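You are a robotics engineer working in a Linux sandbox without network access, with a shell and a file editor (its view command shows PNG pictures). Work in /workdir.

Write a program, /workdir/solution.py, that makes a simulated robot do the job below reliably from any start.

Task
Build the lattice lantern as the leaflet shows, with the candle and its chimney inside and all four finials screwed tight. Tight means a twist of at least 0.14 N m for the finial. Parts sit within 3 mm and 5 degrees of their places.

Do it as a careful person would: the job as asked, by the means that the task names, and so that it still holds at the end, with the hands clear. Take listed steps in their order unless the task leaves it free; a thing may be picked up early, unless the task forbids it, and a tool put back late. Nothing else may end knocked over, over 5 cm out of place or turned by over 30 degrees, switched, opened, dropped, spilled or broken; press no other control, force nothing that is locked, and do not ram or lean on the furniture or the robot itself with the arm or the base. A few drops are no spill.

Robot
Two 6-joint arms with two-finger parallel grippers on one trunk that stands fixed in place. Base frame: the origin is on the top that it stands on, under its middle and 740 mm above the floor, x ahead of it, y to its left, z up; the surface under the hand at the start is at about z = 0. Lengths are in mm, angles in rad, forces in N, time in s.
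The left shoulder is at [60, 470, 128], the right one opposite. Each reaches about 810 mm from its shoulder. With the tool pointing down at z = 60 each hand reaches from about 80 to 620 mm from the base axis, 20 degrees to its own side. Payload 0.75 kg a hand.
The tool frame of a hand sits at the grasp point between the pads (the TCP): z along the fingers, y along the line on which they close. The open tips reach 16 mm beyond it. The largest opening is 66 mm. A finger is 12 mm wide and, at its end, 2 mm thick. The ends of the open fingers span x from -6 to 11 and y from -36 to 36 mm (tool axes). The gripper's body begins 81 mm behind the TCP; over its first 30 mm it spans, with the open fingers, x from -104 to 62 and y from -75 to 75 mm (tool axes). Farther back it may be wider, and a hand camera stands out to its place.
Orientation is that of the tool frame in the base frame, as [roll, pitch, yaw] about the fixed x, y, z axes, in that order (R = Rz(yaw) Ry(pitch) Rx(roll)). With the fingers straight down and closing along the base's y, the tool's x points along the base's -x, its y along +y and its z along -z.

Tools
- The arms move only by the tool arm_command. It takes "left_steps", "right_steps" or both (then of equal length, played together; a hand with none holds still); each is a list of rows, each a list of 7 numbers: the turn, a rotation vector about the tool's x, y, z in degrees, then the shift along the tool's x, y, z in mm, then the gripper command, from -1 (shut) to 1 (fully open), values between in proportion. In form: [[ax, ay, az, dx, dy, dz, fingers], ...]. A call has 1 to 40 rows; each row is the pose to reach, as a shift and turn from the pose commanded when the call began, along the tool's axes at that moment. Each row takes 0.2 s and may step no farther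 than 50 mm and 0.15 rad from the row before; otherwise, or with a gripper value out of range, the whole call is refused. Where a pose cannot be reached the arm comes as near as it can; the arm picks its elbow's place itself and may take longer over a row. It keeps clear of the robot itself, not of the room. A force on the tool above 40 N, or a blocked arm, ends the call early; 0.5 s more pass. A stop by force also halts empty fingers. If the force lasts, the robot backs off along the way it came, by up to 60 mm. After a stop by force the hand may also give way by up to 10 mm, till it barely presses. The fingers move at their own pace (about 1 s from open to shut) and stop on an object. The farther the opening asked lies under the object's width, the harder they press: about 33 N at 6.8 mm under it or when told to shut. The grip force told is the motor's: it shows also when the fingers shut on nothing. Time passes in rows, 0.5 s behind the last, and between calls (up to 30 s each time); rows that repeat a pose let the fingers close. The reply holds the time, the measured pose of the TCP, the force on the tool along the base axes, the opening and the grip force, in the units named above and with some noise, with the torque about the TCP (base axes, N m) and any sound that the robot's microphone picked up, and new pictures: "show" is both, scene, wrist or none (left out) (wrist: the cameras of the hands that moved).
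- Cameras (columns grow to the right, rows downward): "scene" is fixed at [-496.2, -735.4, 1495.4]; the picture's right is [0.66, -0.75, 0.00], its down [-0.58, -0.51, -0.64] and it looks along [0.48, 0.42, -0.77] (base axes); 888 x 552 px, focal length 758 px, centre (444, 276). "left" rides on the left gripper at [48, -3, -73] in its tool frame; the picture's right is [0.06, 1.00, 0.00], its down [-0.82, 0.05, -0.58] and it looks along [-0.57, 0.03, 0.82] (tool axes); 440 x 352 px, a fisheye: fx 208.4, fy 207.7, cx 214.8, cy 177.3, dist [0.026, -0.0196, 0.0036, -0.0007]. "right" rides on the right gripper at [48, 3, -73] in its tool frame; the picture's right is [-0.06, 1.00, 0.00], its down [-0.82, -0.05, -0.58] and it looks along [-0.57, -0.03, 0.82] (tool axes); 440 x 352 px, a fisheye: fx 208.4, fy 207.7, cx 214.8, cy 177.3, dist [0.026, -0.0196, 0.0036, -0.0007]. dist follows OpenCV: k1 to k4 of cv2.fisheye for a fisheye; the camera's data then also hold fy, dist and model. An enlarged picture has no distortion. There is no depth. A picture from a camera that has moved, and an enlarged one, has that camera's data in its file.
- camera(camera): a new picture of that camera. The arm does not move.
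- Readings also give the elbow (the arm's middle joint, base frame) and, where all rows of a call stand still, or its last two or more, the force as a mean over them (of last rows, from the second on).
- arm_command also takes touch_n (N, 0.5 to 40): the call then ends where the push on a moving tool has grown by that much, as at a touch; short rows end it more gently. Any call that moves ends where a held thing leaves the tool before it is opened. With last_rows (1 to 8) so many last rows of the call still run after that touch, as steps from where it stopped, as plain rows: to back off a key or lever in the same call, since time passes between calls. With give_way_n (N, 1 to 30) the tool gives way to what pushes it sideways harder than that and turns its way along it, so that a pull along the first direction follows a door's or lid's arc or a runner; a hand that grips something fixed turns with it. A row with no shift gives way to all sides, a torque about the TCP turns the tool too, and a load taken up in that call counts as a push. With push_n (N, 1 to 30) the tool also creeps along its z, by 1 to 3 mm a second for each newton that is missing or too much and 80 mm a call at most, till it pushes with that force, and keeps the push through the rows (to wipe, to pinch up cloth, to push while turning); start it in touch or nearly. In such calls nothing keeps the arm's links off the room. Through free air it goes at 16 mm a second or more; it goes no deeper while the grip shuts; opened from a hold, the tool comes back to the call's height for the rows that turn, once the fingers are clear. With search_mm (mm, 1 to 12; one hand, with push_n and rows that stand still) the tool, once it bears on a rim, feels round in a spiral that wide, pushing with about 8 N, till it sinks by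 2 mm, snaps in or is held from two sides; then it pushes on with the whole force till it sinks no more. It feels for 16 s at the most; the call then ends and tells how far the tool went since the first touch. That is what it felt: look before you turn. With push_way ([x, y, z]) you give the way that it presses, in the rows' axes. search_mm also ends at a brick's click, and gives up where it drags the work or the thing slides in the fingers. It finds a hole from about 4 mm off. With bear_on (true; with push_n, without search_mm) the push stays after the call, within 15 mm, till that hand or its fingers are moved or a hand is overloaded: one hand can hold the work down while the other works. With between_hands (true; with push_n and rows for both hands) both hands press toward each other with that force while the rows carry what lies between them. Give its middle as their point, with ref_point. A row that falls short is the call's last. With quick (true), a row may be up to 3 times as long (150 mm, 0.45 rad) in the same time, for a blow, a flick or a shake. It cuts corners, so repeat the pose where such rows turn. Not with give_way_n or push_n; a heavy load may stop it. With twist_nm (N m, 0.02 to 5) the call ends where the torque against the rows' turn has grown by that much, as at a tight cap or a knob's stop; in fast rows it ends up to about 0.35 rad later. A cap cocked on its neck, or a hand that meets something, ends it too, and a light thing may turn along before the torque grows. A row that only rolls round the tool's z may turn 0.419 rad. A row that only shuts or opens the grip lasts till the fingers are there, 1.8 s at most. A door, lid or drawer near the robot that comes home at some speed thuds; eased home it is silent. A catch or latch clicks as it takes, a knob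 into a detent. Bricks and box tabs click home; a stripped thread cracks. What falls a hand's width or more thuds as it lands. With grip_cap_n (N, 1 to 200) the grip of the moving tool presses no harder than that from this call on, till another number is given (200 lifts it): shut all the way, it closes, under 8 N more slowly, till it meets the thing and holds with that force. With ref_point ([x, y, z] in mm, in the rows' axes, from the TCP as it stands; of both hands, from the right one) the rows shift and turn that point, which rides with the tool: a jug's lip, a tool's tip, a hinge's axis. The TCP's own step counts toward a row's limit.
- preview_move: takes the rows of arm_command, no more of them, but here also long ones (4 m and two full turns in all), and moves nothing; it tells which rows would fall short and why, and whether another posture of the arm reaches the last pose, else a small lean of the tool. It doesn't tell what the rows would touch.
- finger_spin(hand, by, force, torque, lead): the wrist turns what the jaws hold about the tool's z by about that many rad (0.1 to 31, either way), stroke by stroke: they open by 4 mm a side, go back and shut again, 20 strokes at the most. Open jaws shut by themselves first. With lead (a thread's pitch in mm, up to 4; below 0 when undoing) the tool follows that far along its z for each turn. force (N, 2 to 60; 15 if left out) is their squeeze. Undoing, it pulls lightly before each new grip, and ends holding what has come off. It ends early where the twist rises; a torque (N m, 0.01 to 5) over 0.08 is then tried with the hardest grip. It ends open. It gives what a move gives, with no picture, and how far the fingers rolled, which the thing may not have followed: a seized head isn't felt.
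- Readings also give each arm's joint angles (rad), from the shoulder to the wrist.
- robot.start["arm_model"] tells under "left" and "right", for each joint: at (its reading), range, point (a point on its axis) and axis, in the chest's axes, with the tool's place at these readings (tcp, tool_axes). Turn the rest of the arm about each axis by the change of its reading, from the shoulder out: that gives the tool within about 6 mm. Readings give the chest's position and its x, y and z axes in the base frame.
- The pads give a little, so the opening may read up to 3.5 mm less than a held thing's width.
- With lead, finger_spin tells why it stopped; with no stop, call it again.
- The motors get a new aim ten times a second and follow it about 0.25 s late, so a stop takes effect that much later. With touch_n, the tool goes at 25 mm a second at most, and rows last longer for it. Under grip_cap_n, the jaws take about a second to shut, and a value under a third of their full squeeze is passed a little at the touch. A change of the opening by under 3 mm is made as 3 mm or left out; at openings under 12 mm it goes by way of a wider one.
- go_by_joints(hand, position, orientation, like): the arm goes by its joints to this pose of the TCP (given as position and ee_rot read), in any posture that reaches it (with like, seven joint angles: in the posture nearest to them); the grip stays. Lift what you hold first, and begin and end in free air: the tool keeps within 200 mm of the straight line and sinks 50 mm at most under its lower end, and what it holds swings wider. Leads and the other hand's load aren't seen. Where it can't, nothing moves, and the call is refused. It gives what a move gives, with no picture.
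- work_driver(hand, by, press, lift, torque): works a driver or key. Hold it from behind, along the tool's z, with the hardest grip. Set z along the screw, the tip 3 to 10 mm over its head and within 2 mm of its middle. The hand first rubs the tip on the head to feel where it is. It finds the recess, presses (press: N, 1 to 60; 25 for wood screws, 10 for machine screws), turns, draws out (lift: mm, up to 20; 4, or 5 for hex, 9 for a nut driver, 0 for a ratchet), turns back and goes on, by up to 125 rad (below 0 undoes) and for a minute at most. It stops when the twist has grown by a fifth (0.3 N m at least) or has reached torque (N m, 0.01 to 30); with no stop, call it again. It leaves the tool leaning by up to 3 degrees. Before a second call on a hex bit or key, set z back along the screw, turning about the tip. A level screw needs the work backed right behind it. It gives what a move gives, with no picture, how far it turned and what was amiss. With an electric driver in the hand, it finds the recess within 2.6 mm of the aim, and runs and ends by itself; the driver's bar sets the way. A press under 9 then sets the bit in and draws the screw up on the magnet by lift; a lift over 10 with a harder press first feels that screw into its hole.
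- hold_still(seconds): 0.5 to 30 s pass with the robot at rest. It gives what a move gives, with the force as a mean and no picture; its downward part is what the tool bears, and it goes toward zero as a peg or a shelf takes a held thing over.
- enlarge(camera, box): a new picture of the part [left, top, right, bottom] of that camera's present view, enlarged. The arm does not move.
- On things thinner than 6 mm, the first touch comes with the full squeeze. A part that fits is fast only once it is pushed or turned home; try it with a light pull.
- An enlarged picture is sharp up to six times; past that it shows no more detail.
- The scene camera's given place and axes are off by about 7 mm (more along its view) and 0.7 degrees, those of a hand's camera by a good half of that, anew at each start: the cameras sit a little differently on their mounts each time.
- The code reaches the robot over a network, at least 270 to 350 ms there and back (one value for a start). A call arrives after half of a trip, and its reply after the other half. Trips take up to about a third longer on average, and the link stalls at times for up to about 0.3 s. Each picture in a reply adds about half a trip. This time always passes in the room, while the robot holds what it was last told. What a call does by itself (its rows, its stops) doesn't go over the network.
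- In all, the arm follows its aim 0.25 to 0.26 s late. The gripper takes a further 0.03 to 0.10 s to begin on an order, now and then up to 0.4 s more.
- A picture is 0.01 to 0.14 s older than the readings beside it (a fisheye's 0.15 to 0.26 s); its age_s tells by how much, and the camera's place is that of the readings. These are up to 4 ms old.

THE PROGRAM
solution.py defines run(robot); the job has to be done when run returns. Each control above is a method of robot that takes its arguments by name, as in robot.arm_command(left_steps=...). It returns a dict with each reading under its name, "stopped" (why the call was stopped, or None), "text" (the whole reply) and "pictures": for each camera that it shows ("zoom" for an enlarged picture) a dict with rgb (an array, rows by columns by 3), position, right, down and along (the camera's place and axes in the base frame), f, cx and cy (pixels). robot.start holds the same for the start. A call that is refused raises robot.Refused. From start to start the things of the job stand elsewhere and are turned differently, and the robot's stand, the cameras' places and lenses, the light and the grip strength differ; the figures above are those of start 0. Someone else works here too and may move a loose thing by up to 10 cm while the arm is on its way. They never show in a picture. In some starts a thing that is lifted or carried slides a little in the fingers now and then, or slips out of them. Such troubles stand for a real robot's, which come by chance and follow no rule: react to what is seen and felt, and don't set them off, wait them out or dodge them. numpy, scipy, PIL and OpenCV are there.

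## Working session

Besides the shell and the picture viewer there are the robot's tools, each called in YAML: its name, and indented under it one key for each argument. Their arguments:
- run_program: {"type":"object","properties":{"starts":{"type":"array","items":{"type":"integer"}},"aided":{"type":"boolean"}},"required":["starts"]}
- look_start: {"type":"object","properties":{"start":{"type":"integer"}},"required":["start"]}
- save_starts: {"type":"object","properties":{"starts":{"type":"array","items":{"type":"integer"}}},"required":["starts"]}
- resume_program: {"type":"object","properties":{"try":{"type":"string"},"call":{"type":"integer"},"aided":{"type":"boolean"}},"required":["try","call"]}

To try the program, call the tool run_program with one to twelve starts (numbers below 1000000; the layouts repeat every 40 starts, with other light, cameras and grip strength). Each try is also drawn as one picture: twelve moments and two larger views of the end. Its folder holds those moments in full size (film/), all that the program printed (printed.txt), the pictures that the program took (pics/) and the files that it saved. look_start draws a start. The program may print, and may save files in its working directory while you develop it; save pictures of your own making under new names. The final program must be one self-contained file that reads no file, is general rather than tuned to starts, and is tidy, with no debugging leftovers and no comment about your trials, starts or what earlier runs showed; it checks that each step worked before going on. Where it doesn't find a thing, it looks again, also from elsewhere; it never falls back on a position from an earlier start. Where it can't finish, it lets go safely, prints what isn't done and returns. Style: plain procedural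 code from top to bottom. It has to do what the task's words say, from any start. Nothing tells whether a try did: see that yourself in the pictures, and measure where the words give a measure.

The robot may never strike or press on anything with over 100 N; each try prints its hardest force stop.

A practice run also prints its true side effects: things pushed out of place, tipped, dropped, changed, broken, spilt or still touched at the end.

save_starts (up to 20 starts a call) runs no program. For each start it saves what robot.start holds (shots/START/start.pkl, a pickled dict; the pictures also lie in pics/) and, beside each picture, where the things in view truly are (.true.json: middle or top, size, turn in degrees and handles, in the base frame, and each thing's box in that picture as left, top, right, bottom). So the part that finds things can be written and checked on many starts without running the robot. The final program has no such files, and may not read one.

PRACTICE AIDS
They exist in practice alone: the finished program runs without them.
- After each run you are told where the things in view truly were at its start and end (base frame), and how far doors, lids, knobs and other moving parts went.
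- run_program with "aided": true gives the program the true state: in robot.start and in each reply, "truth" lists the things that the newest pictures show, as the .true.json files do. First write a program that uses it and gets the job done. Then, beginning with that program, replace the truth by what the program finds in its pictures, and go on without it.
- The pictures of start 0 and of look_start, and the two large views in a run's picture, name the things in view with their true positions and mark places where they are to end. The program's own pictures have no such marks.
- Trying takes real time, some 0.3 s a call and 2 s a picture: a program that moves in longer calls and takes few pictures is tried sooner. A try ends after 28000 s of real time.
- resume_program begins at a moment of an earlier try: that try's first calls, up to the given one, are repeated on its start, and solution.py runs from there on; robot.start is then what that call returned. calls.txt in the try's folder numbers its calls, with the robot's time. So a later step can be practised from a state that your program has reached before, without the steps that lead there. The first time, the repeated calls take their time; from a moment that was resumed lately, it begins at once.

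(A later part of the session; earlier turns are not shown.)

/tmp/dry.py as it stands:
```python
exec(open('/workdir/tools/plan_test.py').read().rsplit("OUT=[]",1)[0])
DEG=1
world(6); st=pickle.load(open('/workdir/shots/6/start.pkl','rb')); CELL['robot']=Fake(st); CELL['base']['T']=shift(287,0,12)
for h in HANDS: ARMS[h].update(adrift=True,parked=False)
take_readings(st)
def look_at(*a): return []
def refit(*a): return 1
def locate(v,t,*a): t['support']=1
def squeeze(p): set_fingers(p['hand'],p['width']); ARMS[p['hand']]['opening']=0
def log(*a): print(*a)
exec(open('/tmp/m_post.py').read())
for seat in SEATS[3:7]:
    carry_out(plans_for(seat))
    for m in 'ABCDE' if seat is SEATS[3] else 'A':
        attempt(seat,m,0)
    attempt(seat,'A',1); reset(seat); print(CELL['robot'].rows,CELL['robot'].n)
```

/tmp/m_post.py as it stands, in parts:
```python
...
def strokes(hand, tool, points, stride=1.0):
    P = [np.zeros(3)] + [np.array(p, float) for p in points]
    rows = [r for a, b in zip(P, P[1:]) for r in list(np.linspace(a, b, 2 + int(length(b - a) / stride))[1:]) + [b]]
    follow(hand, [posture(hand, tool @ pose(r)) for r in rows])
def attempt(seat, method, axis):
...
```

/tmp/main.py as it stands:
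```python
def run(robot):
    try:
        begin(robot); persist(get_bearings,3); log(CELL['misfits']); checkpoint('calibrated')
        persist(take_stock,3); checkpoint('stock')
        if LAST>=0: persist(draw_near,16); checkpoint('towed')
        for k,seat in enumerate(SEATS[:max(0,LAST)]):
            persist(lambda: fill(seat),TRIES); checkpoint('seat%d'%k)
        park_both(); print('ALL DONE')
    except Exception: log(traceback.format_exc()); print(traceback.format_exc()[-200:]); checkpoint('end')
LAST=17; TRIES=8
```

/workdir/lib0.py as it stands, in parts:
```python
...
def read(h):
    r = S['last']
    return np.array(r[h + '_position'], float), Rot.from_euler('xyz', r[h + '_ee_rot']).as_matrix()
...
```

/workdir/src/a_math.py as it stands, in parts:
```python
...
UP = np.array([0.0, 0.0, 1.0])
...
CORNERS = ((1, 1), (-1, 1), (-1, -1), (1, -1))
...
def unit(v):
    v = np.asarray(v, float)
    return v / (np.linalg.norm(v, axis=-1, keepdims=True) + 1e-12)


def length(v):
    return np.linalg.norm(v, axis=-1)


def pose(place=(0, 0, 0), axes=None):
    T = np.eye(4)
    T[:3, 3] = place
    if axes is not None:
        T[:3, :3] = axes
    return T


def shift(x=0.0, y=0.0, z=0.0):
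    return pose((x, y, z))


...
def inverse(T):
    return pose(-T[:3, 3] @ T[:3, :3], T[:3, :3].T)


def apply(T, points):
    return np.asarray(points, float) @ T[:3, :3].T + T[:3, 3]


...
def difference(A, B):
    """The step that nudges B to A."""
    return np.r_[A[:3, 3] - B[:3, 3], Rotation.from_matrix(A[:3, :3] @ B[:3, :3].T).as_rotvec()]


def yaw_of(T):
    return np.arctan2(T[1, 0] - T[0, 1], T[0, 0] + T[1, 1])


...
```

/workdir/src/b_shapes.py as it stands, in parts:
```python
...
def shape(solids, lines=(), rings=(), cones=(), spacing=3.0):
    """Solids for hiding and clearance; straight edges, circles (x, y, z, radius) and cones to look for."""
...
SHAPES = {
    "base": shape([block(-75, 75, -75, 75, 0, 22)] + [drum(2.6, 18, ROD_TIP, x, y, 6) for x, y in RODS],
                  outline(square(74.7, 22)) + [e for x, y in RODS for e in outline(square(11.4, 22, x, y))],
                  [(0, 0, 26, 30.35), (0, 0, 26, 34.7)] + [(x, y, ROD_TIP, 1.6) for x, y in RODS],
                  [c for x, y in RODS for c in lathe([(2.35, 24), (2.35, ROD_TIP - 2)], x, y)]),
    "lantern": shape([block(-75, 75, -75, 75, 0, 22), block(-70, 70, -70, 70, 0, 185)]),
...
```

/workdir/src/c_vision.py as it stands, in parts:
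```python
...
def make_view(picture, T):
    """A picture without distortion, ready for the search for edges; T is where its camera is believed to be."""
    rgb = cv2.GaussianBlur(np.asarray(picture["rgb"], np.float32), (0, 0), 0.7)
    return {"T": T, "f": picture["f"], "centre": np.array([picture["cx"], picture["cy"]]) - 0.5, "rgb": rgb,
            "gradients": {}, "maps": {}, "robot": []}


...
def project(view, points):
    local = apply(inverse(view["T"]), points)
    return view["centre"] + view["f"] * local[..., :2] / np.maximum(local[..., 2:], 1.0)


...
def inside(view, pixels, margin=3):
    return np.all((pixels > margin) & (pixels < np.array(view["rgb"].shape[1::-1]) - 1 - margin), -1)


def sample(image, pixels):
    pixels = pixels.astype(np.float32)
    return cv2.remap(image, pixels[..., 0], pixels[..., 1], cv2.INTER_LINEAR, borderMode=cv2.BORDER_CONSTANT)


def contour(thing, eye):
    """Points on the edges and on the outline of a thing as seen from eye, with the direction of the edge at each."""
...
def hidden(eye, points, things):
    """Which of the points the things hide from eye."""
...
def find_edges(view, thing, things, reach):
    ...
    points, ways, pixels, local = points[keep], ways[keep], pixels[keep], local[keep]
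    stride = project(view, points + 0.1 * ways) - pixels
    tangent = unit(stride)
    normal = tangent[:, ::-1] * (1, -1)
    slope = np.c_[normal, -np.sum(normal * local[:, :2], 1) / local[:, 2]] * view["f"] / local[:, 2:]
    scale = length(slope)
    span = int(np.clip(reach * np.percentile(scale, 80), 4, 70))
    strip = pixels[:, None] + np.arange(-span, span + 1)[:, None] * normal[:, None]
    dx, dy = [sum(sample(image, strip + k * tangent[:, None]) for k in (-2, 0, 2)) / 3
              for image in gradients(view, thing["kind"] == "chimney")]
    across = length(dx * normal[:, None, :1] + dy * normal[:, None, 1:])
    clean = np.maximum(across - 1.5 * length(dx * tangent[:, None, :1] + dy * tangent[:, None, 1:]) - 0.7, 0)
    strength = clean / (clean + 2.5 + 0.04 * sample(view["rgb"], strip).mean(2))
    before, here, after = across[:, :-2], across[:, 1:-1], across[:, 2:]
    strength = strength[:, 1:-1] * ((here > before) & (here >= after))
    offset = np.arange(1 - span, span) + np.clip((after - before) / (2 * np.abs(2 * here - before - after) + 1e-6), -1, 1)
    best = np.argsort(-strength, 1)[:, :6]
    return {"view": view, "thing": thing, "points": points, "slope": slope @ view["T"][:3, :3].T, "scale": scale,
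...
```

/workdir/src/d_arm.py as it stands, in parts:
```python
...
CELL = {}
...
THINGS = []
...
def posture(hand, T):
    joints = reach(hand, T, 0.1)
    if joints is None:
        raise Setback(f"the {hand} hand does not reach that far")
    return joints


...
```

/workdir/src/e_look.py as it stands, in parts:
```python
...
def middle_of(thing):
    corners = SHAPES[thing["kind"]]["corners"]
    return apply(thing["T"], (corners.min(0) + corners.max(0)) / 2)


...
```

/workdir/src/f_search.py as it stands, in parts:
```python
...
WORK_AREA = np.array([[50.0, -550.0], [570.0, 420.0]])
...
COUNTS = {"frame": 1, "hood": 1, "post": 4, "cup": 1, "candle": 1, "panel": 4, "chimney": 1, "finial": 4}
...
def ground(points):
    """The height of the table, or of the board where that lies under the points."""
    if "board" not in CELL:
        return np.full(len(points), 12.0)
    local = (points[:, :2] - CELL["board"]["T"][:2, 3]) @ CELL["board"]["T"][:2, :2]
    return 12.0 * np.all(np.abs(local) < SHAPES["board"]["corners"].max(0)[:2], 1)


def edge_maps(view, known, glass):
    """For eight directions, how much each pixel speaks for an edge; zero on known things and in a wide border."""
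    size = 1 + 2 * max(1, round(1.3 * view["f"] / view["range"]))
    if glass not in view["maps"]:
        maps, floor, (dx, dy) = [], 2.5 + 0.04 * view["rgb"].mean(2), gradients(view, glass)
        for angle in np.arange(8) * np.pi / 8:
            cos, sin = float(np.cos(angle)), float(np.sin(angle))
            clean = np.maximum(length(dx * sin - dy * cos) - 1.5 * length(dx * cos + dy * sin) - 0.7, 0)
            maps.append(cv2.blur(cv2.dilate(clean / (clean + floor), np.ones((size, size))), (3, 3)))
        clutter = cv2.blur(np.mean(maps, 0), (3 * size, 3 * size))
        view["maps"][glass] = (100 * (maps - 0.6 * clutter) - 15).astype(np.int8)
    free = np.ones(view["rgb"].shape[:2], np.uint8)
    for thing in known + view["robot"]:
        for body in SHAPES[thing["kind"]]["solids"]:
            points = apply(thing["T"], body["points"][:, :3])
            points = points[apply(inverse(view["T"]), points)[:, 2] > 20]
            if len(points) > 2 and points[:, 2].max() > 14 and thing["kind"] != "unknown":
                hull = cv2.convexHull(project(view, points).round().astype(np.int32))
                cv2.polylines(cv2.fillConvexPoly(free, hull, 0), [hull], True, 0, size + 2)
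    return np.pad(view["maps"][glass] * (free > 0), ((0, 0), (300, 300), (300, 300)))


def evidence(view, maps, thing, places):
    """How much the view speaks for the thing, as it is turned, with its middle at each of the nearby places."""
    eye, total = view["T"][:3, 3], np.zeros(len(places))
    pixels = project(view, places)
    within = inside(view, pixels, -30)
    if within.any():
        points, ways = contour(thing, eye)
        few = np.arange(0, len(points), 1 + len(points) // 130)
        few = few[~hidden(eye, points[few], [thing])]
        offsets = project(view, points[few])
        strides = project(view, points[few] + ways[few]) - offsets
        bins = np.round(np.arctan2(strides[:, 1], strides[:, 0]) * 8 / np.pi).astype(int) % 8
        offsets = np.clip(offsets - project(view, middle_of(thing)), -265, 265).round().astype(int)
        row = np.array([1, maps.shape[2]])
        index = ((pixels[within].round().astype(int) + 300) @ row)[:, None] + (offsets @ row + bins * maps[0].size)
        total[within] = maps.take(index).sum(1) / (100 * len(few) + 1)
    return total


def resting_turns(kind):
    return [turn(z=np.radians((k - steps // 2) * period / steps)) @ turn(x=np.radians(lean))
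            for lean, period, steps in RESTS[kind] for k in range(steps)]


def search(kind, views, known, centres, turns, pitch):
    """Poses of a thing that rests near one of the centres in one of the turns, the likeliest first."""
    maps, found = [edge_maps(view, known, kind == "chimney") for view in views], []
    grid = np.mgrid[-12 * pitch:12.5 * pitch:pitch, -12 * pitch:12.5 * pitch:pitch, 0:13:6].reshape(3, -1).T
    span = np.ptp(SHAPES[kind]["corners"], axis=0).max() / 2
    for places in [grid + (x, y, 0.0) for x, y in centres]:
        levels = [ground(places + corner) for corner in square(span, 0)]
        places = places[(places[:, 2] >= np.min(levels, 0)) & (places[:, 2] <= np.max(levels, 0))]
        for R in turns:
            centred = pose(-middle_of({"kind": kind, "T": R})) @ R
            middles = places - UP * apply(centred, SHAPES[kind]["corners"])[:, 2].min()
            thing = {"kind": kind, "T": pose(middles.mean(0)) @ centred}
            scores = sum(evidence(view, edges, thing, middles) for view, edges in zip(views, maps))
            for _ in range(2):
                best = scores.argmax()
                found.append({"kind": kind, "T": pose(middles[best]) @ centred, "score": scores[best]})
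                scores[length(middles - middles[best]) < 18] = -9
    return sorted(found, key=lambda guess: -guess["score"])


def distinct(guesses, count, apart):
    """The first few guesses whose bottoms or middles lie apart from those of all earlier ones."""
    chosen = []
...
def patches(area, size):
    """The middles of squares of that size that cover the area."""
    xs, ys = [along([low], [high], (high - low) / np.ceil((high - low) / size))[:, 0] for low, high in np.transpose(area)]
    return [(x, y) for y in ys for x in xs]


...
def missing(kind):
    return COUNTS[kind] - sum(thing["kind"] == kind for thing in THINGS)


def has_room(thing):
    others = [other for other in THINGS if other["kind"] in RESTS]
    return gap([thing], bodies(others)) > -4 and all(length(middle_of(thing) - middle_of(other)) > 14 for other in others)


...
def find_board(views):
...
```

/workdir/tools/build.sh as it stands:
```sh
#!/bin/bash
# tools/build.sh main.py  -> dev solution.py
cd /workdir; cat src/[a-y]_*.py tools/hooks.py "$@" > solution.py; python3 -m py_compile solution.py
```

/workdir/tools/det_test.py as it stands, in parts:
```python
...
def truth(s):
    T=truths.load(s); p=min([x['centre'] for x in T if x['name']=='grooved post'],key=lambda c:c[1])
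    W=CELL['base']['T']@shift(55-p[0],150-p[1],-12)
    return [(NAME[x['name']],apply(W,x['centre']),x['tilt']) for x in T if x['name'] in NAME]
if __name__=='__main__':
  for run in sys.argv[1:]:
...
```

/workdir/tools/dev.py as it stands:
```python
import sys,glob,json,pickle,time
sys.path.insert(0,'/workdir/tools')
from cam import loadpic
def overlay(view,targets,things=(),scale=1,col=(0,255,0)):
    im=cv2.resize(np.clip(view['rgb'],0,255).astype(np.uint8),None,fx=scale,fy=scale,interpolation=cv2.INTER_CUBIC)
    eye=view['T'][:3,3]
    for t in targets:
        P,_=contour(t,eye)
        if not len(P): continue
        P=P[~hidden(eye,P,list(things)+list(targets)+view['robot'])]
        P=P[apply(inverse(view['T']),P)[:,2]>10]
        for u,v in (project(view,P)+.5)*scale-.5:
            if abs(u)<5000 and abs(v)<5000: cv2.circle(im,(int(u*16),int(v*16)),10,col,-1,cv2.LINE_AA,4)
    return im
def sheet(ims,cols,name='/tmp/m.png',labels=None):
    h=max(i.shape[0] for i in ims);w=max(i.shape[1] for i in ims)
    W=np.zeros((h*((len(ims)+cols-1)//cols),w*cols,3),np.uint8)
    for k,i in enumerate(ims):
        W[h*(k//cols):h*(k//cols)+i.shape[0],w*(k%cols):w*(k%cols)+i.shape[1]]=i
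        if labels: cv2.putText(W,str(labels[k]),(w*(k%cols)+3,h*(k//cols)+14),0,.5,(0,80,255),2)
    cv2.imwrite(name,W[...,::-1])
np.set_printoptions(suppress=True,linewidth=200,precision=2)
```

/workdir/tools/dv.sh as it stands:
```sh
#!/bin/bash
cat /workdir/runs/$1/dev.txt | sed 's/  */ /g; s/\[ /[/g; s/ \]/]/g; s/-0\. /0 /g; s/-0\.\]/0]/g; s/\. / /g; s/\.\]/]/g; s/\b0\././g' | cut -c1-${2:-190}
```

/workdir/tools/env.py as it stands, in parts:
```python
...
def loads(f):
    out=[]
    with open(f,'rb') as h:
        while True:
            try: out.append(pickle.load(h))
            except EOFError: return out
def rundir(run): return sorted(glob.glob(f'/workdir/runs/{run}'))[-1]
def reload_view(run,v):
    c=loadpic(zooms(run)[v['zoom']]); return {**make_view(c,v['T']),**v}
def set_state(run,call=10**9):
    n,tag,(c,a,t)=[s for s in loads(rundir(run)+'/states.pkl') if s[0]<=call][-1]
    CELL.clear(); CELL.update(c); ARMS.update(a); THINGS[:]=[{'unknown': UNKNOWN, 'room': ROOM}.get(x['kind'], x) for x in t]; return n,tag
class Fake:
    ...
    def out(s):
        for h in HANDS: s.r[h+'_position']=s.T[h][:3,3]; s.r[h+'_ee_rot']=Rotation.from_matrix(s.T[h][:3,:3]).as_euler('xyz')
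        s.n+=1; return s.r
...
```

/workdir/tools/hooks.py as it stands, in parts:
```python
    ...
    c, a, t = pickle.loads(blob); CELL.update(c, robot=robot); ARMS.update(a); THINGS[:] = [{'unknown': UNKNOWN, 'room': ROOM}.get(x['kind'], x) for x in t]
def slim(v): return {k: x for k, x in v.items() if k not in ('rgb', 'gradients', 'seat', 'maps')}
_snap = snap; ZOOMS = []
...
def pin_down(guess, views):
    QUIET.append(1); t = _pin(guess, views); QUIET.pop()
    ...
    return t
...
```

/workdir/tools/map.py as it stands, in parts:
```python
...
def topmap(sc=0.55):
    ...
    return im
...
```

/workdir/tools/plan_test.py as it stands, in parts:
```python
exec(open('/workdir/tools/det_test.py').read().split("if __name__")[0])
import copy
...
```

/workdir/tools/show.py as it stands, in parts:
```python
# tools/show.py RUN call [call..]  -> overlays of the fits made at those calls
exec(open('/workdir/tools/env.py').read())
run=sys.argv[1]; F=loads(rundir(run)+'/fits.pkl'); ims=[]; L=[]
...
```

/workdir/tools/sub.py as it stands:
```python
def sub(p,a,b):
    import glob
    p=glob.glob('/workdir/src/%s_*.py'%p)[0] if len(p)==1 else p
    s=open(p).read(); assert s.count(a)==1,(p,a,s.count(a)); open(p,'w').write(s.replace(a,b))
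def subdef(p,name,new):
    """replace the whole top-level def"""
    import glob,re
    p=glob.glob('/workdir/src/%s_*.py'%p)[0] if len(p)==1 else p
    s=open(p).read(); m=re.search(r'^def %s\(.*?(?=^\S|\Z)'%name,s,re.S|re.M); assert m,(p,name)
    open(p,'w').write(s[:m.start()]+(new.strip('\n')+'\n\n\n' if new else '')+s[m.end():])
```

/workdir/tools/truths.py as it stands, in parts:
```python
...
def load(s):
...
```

```bash
cd /workdir && sed -i 's/^def look_at/def friction(j): return np.zeros((2,6))\ndef look_at/' /tmp/dry.py && python3 /tmp/dry.py | cut -c1-100
```

```text
PLAN post left tilt 45 drop 10 merit -14 [380. 325.  12.] lean 0 seat
EXP A 0 right 15 yaxis [ 1. -0.] [0. 0. 3. 0. 0. 0.] -> [0. 0. 3. 0. 0. 0.] no 1
EXP B 0 right 15 yaxis [ 1. -0.] [0. 0. 3. 0. 0. 0.] -> [0. 0. 3. 0. 0. 0.] no 1
EXP C 0 right 15 yaxis [-0. -1.] [0. 0. 3. 0. 0. 0.] -> [0. 0. 3. 0. 0. 0.] no 1
EXP D 0 right 15 yaxis [-0. -1.] [0. 0. 3. 0. 0. 0.] -> [0. 0. 3. 0. 0. 0.] no 1
EXP E 0 right 15 yaxis [-0. -1.] [0. 0. 3. 0. 0. 0.] -> [0. 0. 3. 0. 0. 0.] no 1
EXP A 1 right 15 yaxis [-0. -1.] [0. 0. 3. 0. 0. 0.] -> [0. 0. 3. 0. 0. 0.] no 1
RESET [0. 0. 3. 0. 0. 0.]
764 90
PLAN post left tilt 35 drop 0 merit -7 [380. 270.  12.] lean 0 seat
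EXP A 0 right 0 yaxis [-1.  0.] [0. 0. 3. 0. 0. 0.] -> [0. 0. 3. 0. 0. 0.] no 1
EXP A 1 right 15 yaxis [0. 1.] [0. 0. 3. 0. 0. 0.] -> [0. 0. 3. 0. 0. 0.] no 1
RESET [0. 0. 3. 0. 0. 0.]
1237 141
PLAN post left tilt 30 drop 0 merit -7 [380. 215.  12.] lean 0 seat
EXP A 0 left 15 yaxis [-1.  0.] [0. 0. 3. 0. 0. 0.] -> [0. 0. 3. 0. 0. 0.] no 1
EXP A 1 left 15 yaxis [-0. -1.] [0. 0. 3. 0. 0. 0.] -> [0. 0. 3. 0. 0. 0.] no 1
RESET [0. 0. 3. 0. 0. 0.]
1674 192
PLAN post left tilt 15 drop 0 merit -5 [380. 160.  12.] lean 0 seat
EXP A 0 left 0 yaxis [ 1. -0.] [0. 0. 3. 0. 0. 0.] -> [0. 0. 3. 0. 0. 0.] no 1
EXP A 1 left 15 yaxis [0. 1.] [0. 0. 3. 0. 0. 0.] -> [0. 0. 3. 0. 0. 0.] no 1
RESET [0. 0. 3. 0. 0. 0.]
2178 242
```

```bash
cd /workdir && python3 - <<'E'
exec(open('tools/sub.py').read())
sub('/tmp/m_post.py',"posture(hand, tool @ pose(r)) for r in rows]","posture(hand, pose(r @ np.array([np.cross(tool[:3, 1], -UP), tool[:3, 1], -UP])) @ tool) for r in rows]")
E
python3 /tmp/dry.py | tail -2; tools/build.sh /tmp/m_post.py /tmp/main.py
```

```text
RESET [0. 0. 3. 0. 0. 0.]
2178 242
```

run_program:
  starts: [1,2,4,5,7,8,9,10,11,12]

```text
start 1: the simulator could not run this start; take another

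start 2: the simulator could not run this start; take another

start 4: the simulator could not run this start; take another

start 5: the simulator could not run this start; take another

start 7: the simulator could not run this start; take another

start 8: the simulator could not run this start; take another

start 9: the program ran to its end; ended at 1016 s after 363 calls; force stops 0; side effects: none; picture: runs/024_start9/film.png
truly, at the start (base frame, mm): grooved post middle [380.0, 325.0, 75.0], turned -90.0 degrees; lattice panel middle [240.0, 295.0, 71.0], turned 0.0 degrees; grooved post middle [380.0, 270.0, 75.0], turned -90.0 degrees; lattice panel middle [240.0, 250.0, 71.0], turned 0.0 degrees; grooved post middle [380.0, 215.0, 75.0], turned -90.0 degrees; lattice panel middle [240.0, 205.0, 71.0], turned 0.0 degrees; grooved post middle [380.0, 160.0, 75.0], turned -90.0 degrees; lattice panel middle [240.0, 160.0, 71.0], turned 0.0 degrees; candle cup middle [165.0, -201.0, 21.0], turned -152.0 degrees; pillar candle middle [254.0, -236.0, 42.0], turned -14.0 degrees; chimney middle [242.0, -315.0, 65.0], turned -70.0 degrees; top frame middle [405.0, -175.0, 18.0], turned -84.0 degrees; copper hood middle [359.0, -351.0, 38.0], turned 40.0 degrees; finial middle [129.0, -296.0, 9.0], turned 70.0 degrees; finial middle [140.0, 260.0, 12.0], turned -168.0 degrees; finial middle [161.0, -4.0, 21.0], turned 150.0 degrees
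truly, at the end (base frame, mm): grooved post middle [380.0, 325.0, 75.0], turned -90.0 degrees; lattice panel middle [240.0, 295.0, 71.0], turned 0.0 degrees; grooved post middle [344.0, -54.0, 91.0], turned -89.0 degrees; lattice panel middle [240.0, 250.0, 71.0], turned 0.0 degrees; grooved post middle [239.0, -54.0, 91.0], turned -89.0 degrees; lattice panel middle [240.0, 205.0, 71.0], turned 0.0 degrees; grooved post middle [380.0, 160.0, 75.0], turned -90.0 degrees; lattice panel middle [240.0, 160.0, 71.0], turned 0.0 degrees; candle cup middle [291.0, -1.0, 43.0], turned -133.0 degrees; pillar candle middle [291.0, -2.0, 68.0], turned 139.0 degrees; chimney middle [291.0, -1.0, 91.0], turned 120.0 degrees; top frame middle [405.0, -175.0, 18.0], turned -84.0 degrees; copper hood middle [359.0, -351.0, 38.0], turned 40.0 degrees; finial middle [129.0, -296.0, 9.0], turned 70.0 degrees; finial middle [137.0, 274.0, 9.0], turned 148.0 degrees; finial middle [161.0, -4.0, 21.0], turned 150.0 degrees
Trying again: no hand can take the part as it lies.
Trying again: no hand can take the part as it lies.
Trying again: no hand can take the part as it lies.
Trying again: no hand can take the part as it lies.
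Trying again: no hand can take the part as it lies.
Trying again: no hand can take the part as it lies.
Trying again: no hand can take the part as it lies.
Trying again: no hand can take the part as it lies.
oint('seat%d'%k)
    ~~~~~~~^^^^^^^^^^^^^^^^^^^^^^^^^^
  File "solution.py", line 1476, in persist
    raise Setback("it did not work in many tries")
<run_path>.Setback: it did not work in many tries

start 10: the simulator could not run this start; take another

start 11: the program ran to its end; ended at 1599 s after 654 calls; force stops 0; side effects: none; picture: runs/024_start11/film.png
truly, at the start (base frame, mm): grooved post middle [380.0, 275.0, 75.0], turned -90.0 degrees; lattice panel middle [240.0, 245.0, 71.0], turned 0.0 degrees; grooved post middle [380.0, 220.0, 75.0], turned -90.0 degrees; lattice panel middle [240.0, 200.0, 71.0], turned 0.0 degrees; grooved post middle [380.0, 165.0, 75.0], turned -90.0 degrees; lattice panel middle [240.0, 155.0, 71.0], turned 0.0 degrees; grooved post middle [380.0, 110.0, 75.0], turned -90.0 degrees; lattice panel middle [240.0, 110.0, 71.0], turned 0.0 degrees; candle cup middle [197.0, -190.0, 21.0], turned 28.0 degrees; pillar candle middle [225.0, -411.0, 42.0], turned -113.0 degrees; chimney middle [168.0, -343.0, 65.0], turned -14.0 degrees; top frame middle [360.0, -220.0, 18.0], turned -90.0 degrees; copper hood middle [341.0, -413.0, 38.0], turned -85.0 degrees; finial middle [245.0, 76.0, 21.0], turned 149.0 degrees; finial middle [426.0, 96.0, 21.0], turned 31.0 degrees; finial middle [241.0, -349.0, 21.0], turned 162.0 degrees
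truly, at the end (base frame, mm): grooved post middle [335.0, -58.0, 91.0], turned -87.0 degrees; lattice panel middle [240.0, 245.0, 71.0], turned 0.0 degrees; grooved post middle [232.0, -64.0, 91.0], turned -87.0 degrees; lattice panel middle [240.0, 200.0, 71.0], turned 0.0 degrees; grooved post middle [330.0, 46.0, 91.0], turned -87.0 degrees; lattice panel middle [240.0, 155.0, 71.0], turned 0.0 degrees; grooved post middle [226.0, 40.0, 91.0], turned -87.0 degrees; lattice panel middle [240.0, 110.0, 71.0], turned 0.0 degrees; candle cup middle [281.0, -9.0, 43.0], turned 169.0 degrees; pillar candle middle [281.0, -8.0, 68.0], turned -177.0 degrees; chimney middle [280.0, -8.0, 91.0], turned 166.0 degrees; top frame middle [360.0, -220.0, 18.0], turned -90.0 degrees; copper hood middle [341.0, -413.0, 38.0], turned -85.0 degrees; finial middle [242.0, 84.0, 21.0], turned 142.0 degrees; finial middle [426.0, 96.0, 21.0], turned 31.0 degrees; finial middle [241.0, -349.0, 21.0], turned 162.0 degrees
Trying again: no hand can take the part as it lies.
Trying again: no hand can take the part as it lies.
Trying again: no hand can take the part as it lies.
Trying again: no hand can take the part as it lies.
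Trying again: no hand can take the part as it lies.
Trying again: no hand can take the part as it lies.
Trying again: no hand can take the part as it lies.
Trying again: no hand can take the part as it lies.
oint('seat%d'%k)
    ~~~~~~~^^^^^^^^^^^^^^^^^^^^^^^^^^
  File "solution.py", line 1476, in persist
    raise Setback("it did not work in many tries")
<run_path>.Setback: it did not work in many tries

start 12: the simulator could not run this start; take another
```

```bash
cd /workdir; ls -d runs/024*; for s in 9 11; do echo "=== $s"; tools/dv.sh 024_start$s 170 | grep -E "SURVEY|ID|WICK|PLAN|PLACE|RESULT|SETBACK|BASE|CHECK|STOPPED|EXP|RESET" | sed 's/np.float64//g' | uniq; done
```

```text
runs/024_start1
runs/024_start10
runs/024_start11
runs/024_start12
runs/024_start2
runs/024_start4
runs/024_start5
runs/024_start7
runs/024_start8
runs/024_start9
=== 9
43 CHECKPOINT calibrated cpu 7
89 SURVEY [50 -550 570 420]
89 ID frame [402 -176 18] lean 0 s .66 -> .66
89 ID hood [356 -352 40] lean 0 s .68 -> .68
89 ID post [378 159 74] lean 0 s .69 -> .69
89 ID post [378 214 74] lean 0 s .66 -> .66
89 ID post [378 269 74] lean 0 s .66 -> .66
89 ID post [388 173 63] lean 0 s .63 -> .63
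89 ID cup [162 -202 21] lean 0 s .69 -> .69
91 WICK [(.005905135459269789), (.004535557137316532)]
91 ID candle [303 367 16] lean 89 s .37 -> .33
93 WICK [(.0019355517598169), (.014501629356744497)]
93 ID candle [251 199 29] lean 89 s .28 -> .28
95 WICK [(.02524608105285994), (.0013729678288843864)]
95 ID candle [253 185 27] lean 89 s .27 -> .25
95 ID panel [238 160 71] lean 0 s .57 -> .57
95 ID panel [238 295 70] lean 0 s .53 -> .53
97 ID panel [238 205 71] lean 0 s .48 -> .58
99 ID panel [238 249 71] lean 0 s .47 -> .58
102 ID chimney [237 -315 64] lean 2 s .39 -> .43
104 ID finial [159 -4 21] lean 100 s .56 -> .56
107 ID finial [138 260 12] lean 132 s .54 -> .55
111 ID finial [163 -9 16] lean 6 s .39 -> .26
113 ID finial [138 -52 9] lean 115 s .29 -> .24
116 ID finial [138 143 9] lean 115 s .27 -> .23
163 SURVEY [50 -550 570 420]
163 ID candle [252 -237 42] lean 0 s .65 -> .65
165 ID finial [138 109 10] lean 116 s .30 -> .25
168 ID finial [138 -51 9] lean 115 s .28 -> .23
171 ID finial [137 -49 10] lean 115 s .28 -> .23
171 CHECKPOINT stock cpu 368
185 BASE [299.98 -6.38] -3.7239612165749523
200 BASE [289.17 -1.74] -.15655734044190056
200 CHECKPOINT towed cpu 373
200 PLAN cup right tilt -10 drop 0 merit -12 [162 -202 12] lean 0 seat
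226 RESULT cup [.15 -.04 .18 .03 .07 .02] [(.65), (.65)]
226 CHECKPOINT seat0 cpu 376
226 PLAN candle right tilt -10 drop 0 merit -6 [251 -237 12] lean 0 seat
257 RESULT candle [-.5 .35 -.47 .19 -.23 -.04] [(.62), (.63)]
257 CHECKPOINT seat1 cpu 378
257 PLAN chimney right tilt 20 drop 0 merit -2 [235 -315 11] lean 2 seat
288 RESULT chimney [.25 -.6 .42 -.13 -.41 .2] [(.49), (.49)]
288 CHECKPOINT seat2 cpu 381
288 PLAN post left tilt 45 drop 10 merit -15 [378 269 11] lean 0 seat
328 RESULT post [-.09 -.17 .07 .02 -.02 1.18] [(.63), (.63)]
328 CHECKPOINT seat3 cpu 384
328 PLAN post left tilt 35 drop 0 merit -9 [378 214 12] lean 0 seat
363 RESULT post [-.19 -.09 .19 -.04 -.01 .29] [(.63), (.63)]
363 CHECKPOINT seat4 cpu 387
363 SETBACK no hand can take the part as it lies
363 CHECKPOINT end cpu 394
=== 11
43 CHECKPOINT calibrated cpu 9
89 SURVEY [50 -550 570 420]
89 ID frame [358 -230 18] lean 0 s .70 -> .70
89 ID hood [335 -422 39] lean 0 s .68 -> .68
89 ID post [384 100 75] lean 0 s .72 -> .72
89 ID post [385 155 74] lean 0 s .71 -> .71
89 ID post [387 265 74] lean 0 s .70 -> .70
89 ID post [386 210 74] lean 0 s .67 -> .67
89 ID cup [195 -197 21] lean 0 s .66 -> .66
89 ID candle [219 -418 43] lean 0 s .65 -> .65
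89 ID panel [243 102 71] lean 1 s .57 -> .57
89 ID panel [246 237 71] lean 0 s .53 -> .53
91 ID panel [245 193 71] lean 0 s .49 -> .58
93 ID panel [244 147 71] lean 0 s .46 -> .64
96 ID chimney [163 -349 64] lean 0 s .44 -> .44
98 ID finial [237 -356 22] lean 101 s .61 -> .63
101 ID finial [248 69 21] lean 100 s .60 -> .61
103 ID finial [118 15 10] lean 101 s .58 -> .60
105 ID finial [429 86 21] lean 100 s .57 -> .59
105 CHECKPOINT stock cpu 278
119 BASE [293.22 -16.89] -2.080644680715446
134 BASE [283.29 -15.47] .08164505061208178
134 CHECKPOINT towed cpu 291
134 PLAN cup right tilt 10 drop 0 merit -12 [195 -197 12] lean 0 seat
163 RESULT cup [.28 -.7 .35 -.22 .02 -.05] [(.65), (.65)]
163 CHECKPOINT seat0 cpu 293
163 PLAN candle right tilt 0 drop 0 merit -5 [219 -418 13] lean 0 seat
197 RESULT candle [-.47 .19 -.82 -.1 -.15 -.01] [(.63), (.63)]
197 CHECKPOINT seat1 cpu 296
197 PLAN chimney right tilt 10 drop 0 merit -1 [163 -349 11] lean 0 seat
229 RESULT chimney [-.79 -1.05 -.22 -.08 .02 .22] [(.57), (.57)]
229 CHECKPOINT seat2 cpu 299
229 PLAN post left tilt 45 drop 10 merit -16 [387 265 12] lean 0 seat
278 RESULT post [-.4 .27 5.9 -.01 .42 .06] [(.68), (.68)]
294 EXP E 0 right 15 yaxis [1 0] [-.1 -.25 5.83 -.39 -.04 .39] -> [.17 -.48 .07 -.13 .06 .2] OK .72
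310 RESET [-.06 -.09 5.98 .03 -.08 -4.75]
325 EXP A 0 right 15 yaxis [1 0] [-.1 -.1 6.04 .04 -.09 -4.55] -> [-.58 -.49 .1 -.13 .1 .28] OK .72
341 RESET [-.72 -.34 .06 -.3 .26 1.11]
357 RESET [-.65 .13 -.03 -.22 .18 .69]
371 RESET [-.74 -.13 5.91 .13 .54 -.18]
387 EXP B 0 right 15 yaxis [1 0] [.1 .78 5.94 .53 .18 -.04] -> [.3 -.11 .08 .01 -.05 .57] OK .73
403 RESET [.18 -.39 5.78 -.24 -.26 -.67]
419 EXP C 0 right 15 yaxis [1 0] [.22 -.38 5.83 -.23 -.29 -.64] -> [-.21 -.13 .12 -.04 .03 .92] OK .73
432 RESET [-.01 -.12 .12 -.08 .03 -.71]
445 RESET [-.48 -.24 -.01 -.16 .14 -.29]
458 RESET [-.26 -.26 5.97 -.36 .1 -1.8]
472 EXP D 0 right 15 yaxis [1 0] [-.05 -.05 5.95 -.3 .05 -1.76] -> [-1.22 -.7 .19 -.41 .38 .94] OK .72
476 RESULT post [-.08 .41 -.03 .08 .19 -.03] [(.67), (.67)]
476 CHECKPOINT seat3 cpu 310
476 PLAN post left tilt 40 drop 0 merit -9 [386 210 12] lean 0 seat
515 RESULT post [-.4 -.2 5.94 -.11 .43 2.5] [(.66), (.66)]
528 EXP E 0 right 15 yaxis [0 -1] [.48 -.2 6.37 -.34 -.24 2.79] -> [.29 .78 .47 .2 -.22 -1.1] OK .69
532 RESULT post [.59 -.01 .14 -.04 -.09 -.95] [(.65), (.65)]
532 CHECKPOINT seat4 cpu 315
532 PLAN post left tilt 30 drop 0 merit -7 [385 155 12] lean 0 seat
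591 RESULT post [.16 -.08 .13 0 -.05 -.72] [(.6), (.6)]
591 CHECKPOINT seat5 cpu 319
591 PLAN post left tilt 20 drop 0 merit -6 [384 100 12] lean 0 seat
633 RESULT post [.18 -.95 5.5 -.62 -.32 -1.83] [(.66), (.66)]
650 EXP A 0 left -10 yaxis [1 0] [.25 -.07 5.78 .1 -.25 -1.92] -> [-.74 -.42 -.14 -.26 .28 -.86] OK .68
654 RESULT post [-.32 .53 -.42 .18 .15 -.75] [(.62), (.62)]
654 CHECKPOINT seat6 cpu 324
654 SETBACK no hand can take the part as it lies
654 CHECKPOINT end cpu 330
```

```bash
cd /workdir
for d in runs/024_*; do echo $d $(ls $d | tr '\n' ' ') $(stat -c %y $d | cut -c12-19) $(stat -c %y $d/dev.txt 2>/dev/null| cut -c12-19); done; nproc; free -m | head -2; cat /sys/fs/cgroup/memory.max /sys/fs/cgroup/memory.events 2>/dev/null | tr '\n' ' '; ps aux --sort=-rss | head -5 | cut -c1-160
```

```text
runs/024_start1 dev.txt fits.pkl moves.pkl pics printed.txt reads.pkl solution.py states.pkl surveys.pkl views.pkl 11:48:43 11:48:43
runs/024_start10 dev.txt fits.pkl moves.pkl pics printed.txt reads.pkl solution.py states.pkl views.pkl 11:47:04 11:47:04
runs/024_start11 calls.txt dev.txt film film.png fits.pkl moves.pkl pics pins.pkl printed.txt reads.pkl solution.py states.pkl surveys.pkl views.pkl 12:46:32 12:45:56
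runs/024_start12 dev.txt fits.pkl moves.pkl pics pins.pkl printed.txt reads.pkl solution.py states.pkl surveys.pkl views.pkl 12:00:47 12:09:45
runs/024_start2 dev.txt fits.pkl moves.pkl pics printed.txt reads.pkl solution.py states.pkl surveys.pkl views.pkl 11:49:02 11:49:02
runs/024_start4 dev.txt fits.pkl moves.pkl pics printed.txt reads.pkl solution.py states.pkl surveys.pkl views.pkl 11:48:44 11:48:44
runs/024_start5 dev.txt fits.pkl moves.pkl pics printed.txt reads.pkl solution.py states.pkl views.pkl 11:47:02 11:47:02
runs/024_start7 dev.txt fits.pkl moves.pkl pics pins.pkl printed.txt reads.pkl solution.py states.pkl surveys.pkl views.pkl 12:00:34 12:03:35
runs/024_start8 dev.txt fits.pkl moves.pkl pics printed.txt reads.pkl solution.py states.pkl views.pkl 11:47:30 11:47:30
runs/024_start9 calls.txt dev.txt film film.png fits.pkl moves.pkl pics pins.pkl printed.txt reads.pkl solution.py states.pkl surveys.pkl views.pkl 12:28:21 12:27:55
2
               total        used        free      shared  buff/cache   available
Mem:            3984         305        3738          13         129        3679
USER       PID %CPU %MEM    VSZ   RSS TTY      STAT START   TIME COMMAND
root         1  0.3  0.3  65640 13608 ?        S<Ll 08:08   1:01 /process_api --firecracker-init --addr 0.0.0.0:2024 --max-ws-buffer-size 32768 --block-local-co
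agent    29679  0.0  0.1   7112  4236 ?        R    12:49   0:00 ps aux --sort=-rss
agent      449  0.0  0.0   6128  3584 ?        Ss   08:08   0:00 bash /dev/fd/3
```

```bash
cd /workdir && python3 - <<'E'
exec(open('/workdir/tools/env.py').read())
import resource
for d in sorted(glob.glob('runs/02[34]*')):
    set_state(d[5:])
    if 'board' in CELL: b=CELL['board']; print(d[5:],difference(inverse(CELL['base']['T'])@b['T'],np.eye(4))[[0,1,5]]*[1,1,57] if 0 else (b['T'][:2,3]-loads(d+'/states.pkl')[0][2][0]['base']['T'][:2,3]),round(np.degrees(yaw_of(b['T'])),1),round(b['support'],2))
run='024_start9'; set_state(run,43); S=loads(rundir(run)+'/surveys.pkl')[0]; V=[reload_view(run,v) for v in S['views']]
mem=lambda: resource.getrusage(0).ru_maxrss//1024
print(mem()); t=time.time()
for k in ('cup','chimney'): search(k,V,THINGS,patches(WORK_AREA,100),resting_turns(k),4); print(k,mem(),time.time()-t)
set_state(run); b=CELL['board']
print([round(v['f']/v['range'],1) for v in V])
sheet([overlay(v,[b],THINGS,0.7) for v in V[15:]],5)
E
```

```text
023_start0 [-22.09  -0.96] -0.2 0.44
023_start14 [-22.33   0.35] -0.1 0.4
023_start25 [-21.99  -0.04] 0.1 0.39
023_start6 [-22.11  -0.28] 0.3 0.38
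024_start11 [-22.19   0.67] -1.0 0.33
024_start9 [-22.1    0.57] -0.1 0.38
218
cup 870 4.204499006271362
chimney 1264 16.342966318130493
[np.float64(2.7), np.float64(2.0), np.float64(1.9), np.float64(2.0), np.float64(2.1), np.float64(2.1), np.float64(2.1), np.float64(2.2), np.float64(2.3), np.float64(2.3), np.float64(2.4), np.float64(2.4), np.float64(2.4), np.float64(2.5), np.float64(2.6), np.float64(1.3), np.float64(1.3), np.float64(1.4), np.float64(1.0), np.float64(1.0), np.float64(1.2), np.float64(1.1), np.float64(1.0), np.float64(1.0), np.float64(1.1), np.float64(1.0), np.float64(1.0), np.float64(1.0), np.float64(1.0), np.float64(1.1)]
```

View /tmp/m.png

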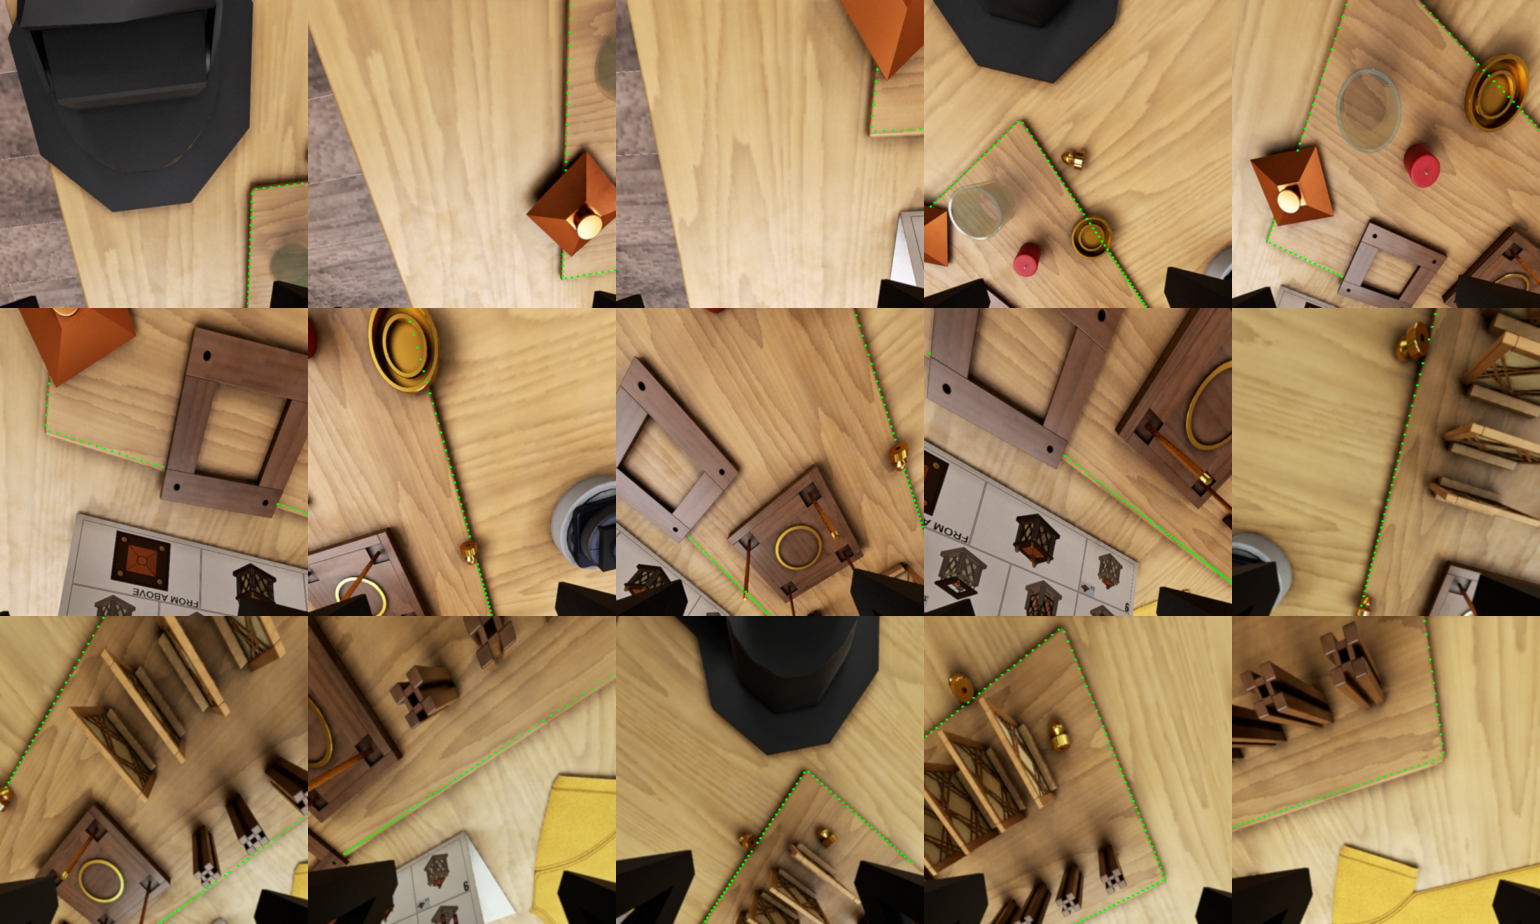

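```bash
cd /workdir && python3 - <<'E'
exec(open('tools/sub.py').read())
sub('c','''            "gradients": {}, "maps": {}, "robot": []}''','''            "maps": {}, "robot": []}''')
subdef('c','gradients','''
def gradients(image, glass):
    """How a picture changes along its rows and its columns; glass shows by its green tint more than by its shade."""
    if glass:
        red, green, _ = cv2.split(cv2.GaussianBlur(image, (0, 0), 0.8))
        image = np.dstack([0.3 * image, 3200 * (green - red) / (green + red + 40)])
    return [cv2.Sobel(image, -1, *order, scale=0.125) for order in ((1, 0), (0, 1))]
''')
sub('c','''    dx, dy = [sum(sample(image, strip + k * tangent[:, None]) for k in (-2, 0, 2)) / 3
              for image in gradients(view, thing["kind"] == "chimney")]''','''    left, top, right, bottom = np.maximum(np.r_[strip.min((0, 1)) - 6, strip.max((0, 1)) + 7], 0).astype(int)
    dx, dy = [sum(sample(image, strip - (left, top) + k * tangent[:, None]) for k in (-2, 0, 2)) / 3
              for image in gradients(view["rgb"][top:bottom, left:right], thing["kind"] == "chimney")]''')
sub('a','''    return np.linalg.norm(v, axis=-1)
''','''    return np.sqrt(np.einsum("...i,...i", v, v))
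''')
sub('a','''    v = np.asarray(v, float)
    return v / (np.linalg.norm(v, axis=-1, keepdims=True) + 1e-12)''','''    return v / (length(v)[..., None] + 1e-12)''')
subdef('f','edge_maps','''
def edge_maps(view, known, glass):
    """For eight directions, how much each pixel speaks for an edge; zero on known things and on the border."""
    size = 1 + 2 * max(1, round(1.3 * view["f"] / view["range"]))
    if glass not in view["maps"]:
        maps, floor, (dx, dy) = [], 2.5 + 0.04 * view["rgb"].mean(2), gradients(view["rgb"], glass)
        for angle in np.arange(8) * np.pi / 8:
            cos, sin = float(np.cos(angle)), float(np.sin(angle))
            clean = np.maximum(length(dx * sin - dy * cos) - 1.5 * length(dx * cos + dy * sin) - 0.7, 0)
            maps.append(cv2.blur(cv2.dilate(clean / (clean + floor), np.ones((size, size))), (3, 3)))
        clutter = cv2.blur(np.mean(maps, 0), (3 * size, 3 * size))
        view["maps"][glass] = (100 * (maps - 0.6 * clutter) - 15).astype(np.int8) | 1
    free = np.pad(np.ones(view["rgb"].shape[:2], np.uint8)[2:, 2:], 1)
    for thing in known + view["robot"]:
        for body in SHAPES[thing["kind"]]["solids"]:
            points = apply(thing["T"], body["points"][:, :3])
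            points = points[apply(inverse(view["T"]), points)[:, 2] > 20]
            if len(points) > 2 and points[:, 2].max() > 14 and thing["kind"] != "unknown":
                hull = cv2.convexHull(project(view, points).round().astype(np.int32))
                cv2.polylines(cv2.fillConvexPoly(free, hull, 0), [hull], True, 0, size + 2)
    return view["maps"][glass] * (free > 0)
''')
subdef('f','evidence','''
def evidence(view, maps, thing, shifts):
    """How much the view speaks for the thing after each of the small shifts, and how much of it is then in sight."""
    eye, middle = view["T"][:3, 3], middle_of(thing)
    points, ways = contour(thing, eye)
    few = np.arange(0, len(points), 1 + len(points) // 100)
    few = few[~hidden(eye, points[few], [thing])]
    pixels = project(view, points[few])
    strides = project(view, points[few] + ways[few]) - pixels
    bins = np.round(np.arctan2(strides[:, 1], strides[:, 0]) * 8 / np.pi).astype(np.int32) % 8
    cells, cell = np.unique(np.round((points[few] - middle) / (50, 50, 20)), axis=0, return_inverse=True)
    anchors = middle + cells[:, None] * (50, 50, 20)
    moved = project(view, anchors + shifts) - project(view, anchors)
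    columns, rows = [np.clip(moved[..., k].round().astype(np.int32)[cell.ravel()] + pixels[:, k, None].round().astype(np.int32),
                             0, maps.shape[2 - k] - 1) for k in (0, 1)]
    values = maps.take((bins[:, None] * maps.shape[1] + rows) * maps.shape[2] + columns)
    return np.array([values.sum(0) / 100, np.count_nonzero(values, 0)]) / max(1, len(few))
''')
subdef('f','search','''
def search(kind, views, known, centres, turns, pitch):
    """Poses of a thing that rests near one of the centres in one of the turns, the likeliest first."""
    grid = np.mgrid[-12 * pitch:12.5 * pitch:pitch, -12 * pitch:12.5 * pitch:pitch, 0:13:6].reshape(3, -1).T
    maps, found = [edge_maps(view, known, kind == "chimney") for view in views], []
    for centre, R in product(centres, turns):
        centred = pose(-middle_of({"kind": kind, "T": R})) @ R
        low = apply(centred, SHAPES[kind]["corners"]).min(0)
        levels = [ground(grid[:, :2] + centre + low[:2] * corner) for corner in CORNERS]
        shifts = grid[(grid[:, 2] >= np.min(levels, 0)) & (grid[:, 2] <= np.max(levels, 0))]
        thing = {"kind": kind, "T": shift(*centre, -low[2]) @ centred}
        total = np.zeros((2, len(shifts)))
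        for view, edges in zip(views, maps):
            if length(view["focus"][:2] - centre) < 300 and inside(view, project(view, (*centre, -low[2])), -60):
                total += evidence(view, edges, thing, shifts)
        scores = total[0] / (total[1] + 1)
        for _ in range(2):
            best = scores.argmax()
            found.append({"kind": kind, "T": pose(shifts[best]) @ thing["T"], "score": scores[best]})
            scores[length(shifts - shifts[best]) < 18] = -9
    return sorted(found, key=lambda guess: -guess["score"])
''')
sub('tools/hooks.py',"'rgb', 'gradients',","'rgb',")
E
cat > tools/id_test.py <<'E'
# tools/id_test.py RUN.. : search + pin_down on the first survey; * = matches a true thing
exec(open('/workdir/tools/det_test.py').read().split("if __name__")[0])
import resource
for run in sys.argv[1:]:
    s=int(run.split('start')[1])%40; S=loads(rundir(run)+'/surveys.pkl')[0]; set_state(run,S['call']-1); V=[reload_view(run,v) for v in S['views']]; TR=truth(s)
    t00=time.process_time(); find_board(V); print('==',run,'board %.2f %ds'%(CELL['board']['support'],time.process_time()-t00))
    for kind in COUNTS:
        t0=time.process_time(); G=distinct(search(kind,V,THINGS,patches(WORK_AREA,100),resting_turns(kind),4),COUNTS[kind]+2,22); t1=time.process_time(); out=[]
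        for g in G:
            if not has_room(g) and THINGS[-1]['kind']==kind and 0: continue
            p=pin_down(g,V); ok=any(k==kind and length(c-middle_of(p))<9 for k,c,_ in TR)
            out.append('%d/%d%s'%(100*g['score'],100*p['support'],('*' if has_room(p) else 'd') if ok else '?' if p['support']>.42 else ''))
            if (ok or kind=='finial' and p['support']>.48) and has_room(p): THINGS.append(p)
        print(' ',kind,*out,'(%.0f+%.0fs)'%(t1-t0,time.process_time()-t1),'MISSING' if missing(kind) else '',end=';')
    print('\n  total %ds %dMB'%(time.process_time()-t00,resource.getrusage(0).ru_maxrss//1024),flush=True)
E
(python3 tools/id_test.py 024_start12 024_start1 > /tmp/p1.txt 2>&1 &); python3 tools/id_test.py 024_start9 024_start7; sleep 5; cat /tmp/p1.txt
```

```text
== 024_start9 board 0.38 0s
  frame 26/62* 17/22 17/32 (19+8s) ;  hood 36/67* 15/12 14/11 (9+3s) ;  post 30/68* 30/67* 30/65* 22/66* 22/26 20/12 (23+5s) ;  cup 30/68* 13/17 10/24 (1+2s) ;  candle 28/68* 21/24 21/23 (8+4s) ;  panel 25/56* 21/50* 20/64* 20/57* 14/19 13/24 (15+4s) ;  chimney 21/35* 13/26 12/30 (17+5s) ;  finial 22/56* 22/41 18/20 16/54* 15/28 15/13 (13+8s) MISSING;
  total 143s 526MB
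== 024_start7 board 0.36 0s
  frame 37/73* 18/31 17/18 (19+2s) ;  hood 40/67* 14/15 13/11 (10+3s) ;  post 38/66* 35/72* 34/73* 32/73* 24/13 22/13 (25+6s) ;  cup 39/74* 11/19 11/23 (1+1s) ;  candle 29/63* 20/21 18/19 (9+1s) ;  panel 31/61* 31/59* 28/61* 26/57* 23/41 19/30 (16+5s) ;  chimney 21/62* 17/31 17/31 (18+6s) ;  finial 27/31 25/64* 25/62? 24/62* 23/26 21/48? (12+5s) ;
  total 140s 566MB
== 024_start12 board 0.37 0s
  frame 35/73* 18/38 15/35 (19+2s) ;  hood 31/72* 11/15 10/16 (10+3s) ;  post 38/70* 34/68* 32/70* 25/72* 24/18 22/15 (22+5s) ;  cup 32/66* 10/15 10/29 (0+1s) ;  candle 21/70* 18/19 18/23 (9+3s) ;  panel 27/55* 21/63* 20/64* 19/64* 18/34 16/25 (15+4s) ;  chimney 32/45* 17/18 15/17 (16+8s) ;  finial 30/60* 26/64* 25/29 18/23 17/17 16/20 (13+3s) MISSING;
  total 133s 526MB
== 024_start1 board 0.34 2s
  frame 31/71* 17/43? 16/32 (19+8s) ;  hood 27/66* 13/12 12/11 (10+4s) ;  post 35/69* 31/67* 28/67* 24/64* 22/28 21/18 (24+8s) ;  cup 29/72* 10/27 9/14 (1+1s) ;  candle 34/65* 19/40 18/14 (9+3s) ;  panel 27/52* 23/51* 22/61* 17/16 17/58* 14/17 (16+4s) ;  chimney 25/54* 15/30 14/40 (16+4s) ;  finial 25/54? 25/54* 22/54* 21/47? 21/55* 16/25 (12+7s) ;
  total 147s 566MB
```

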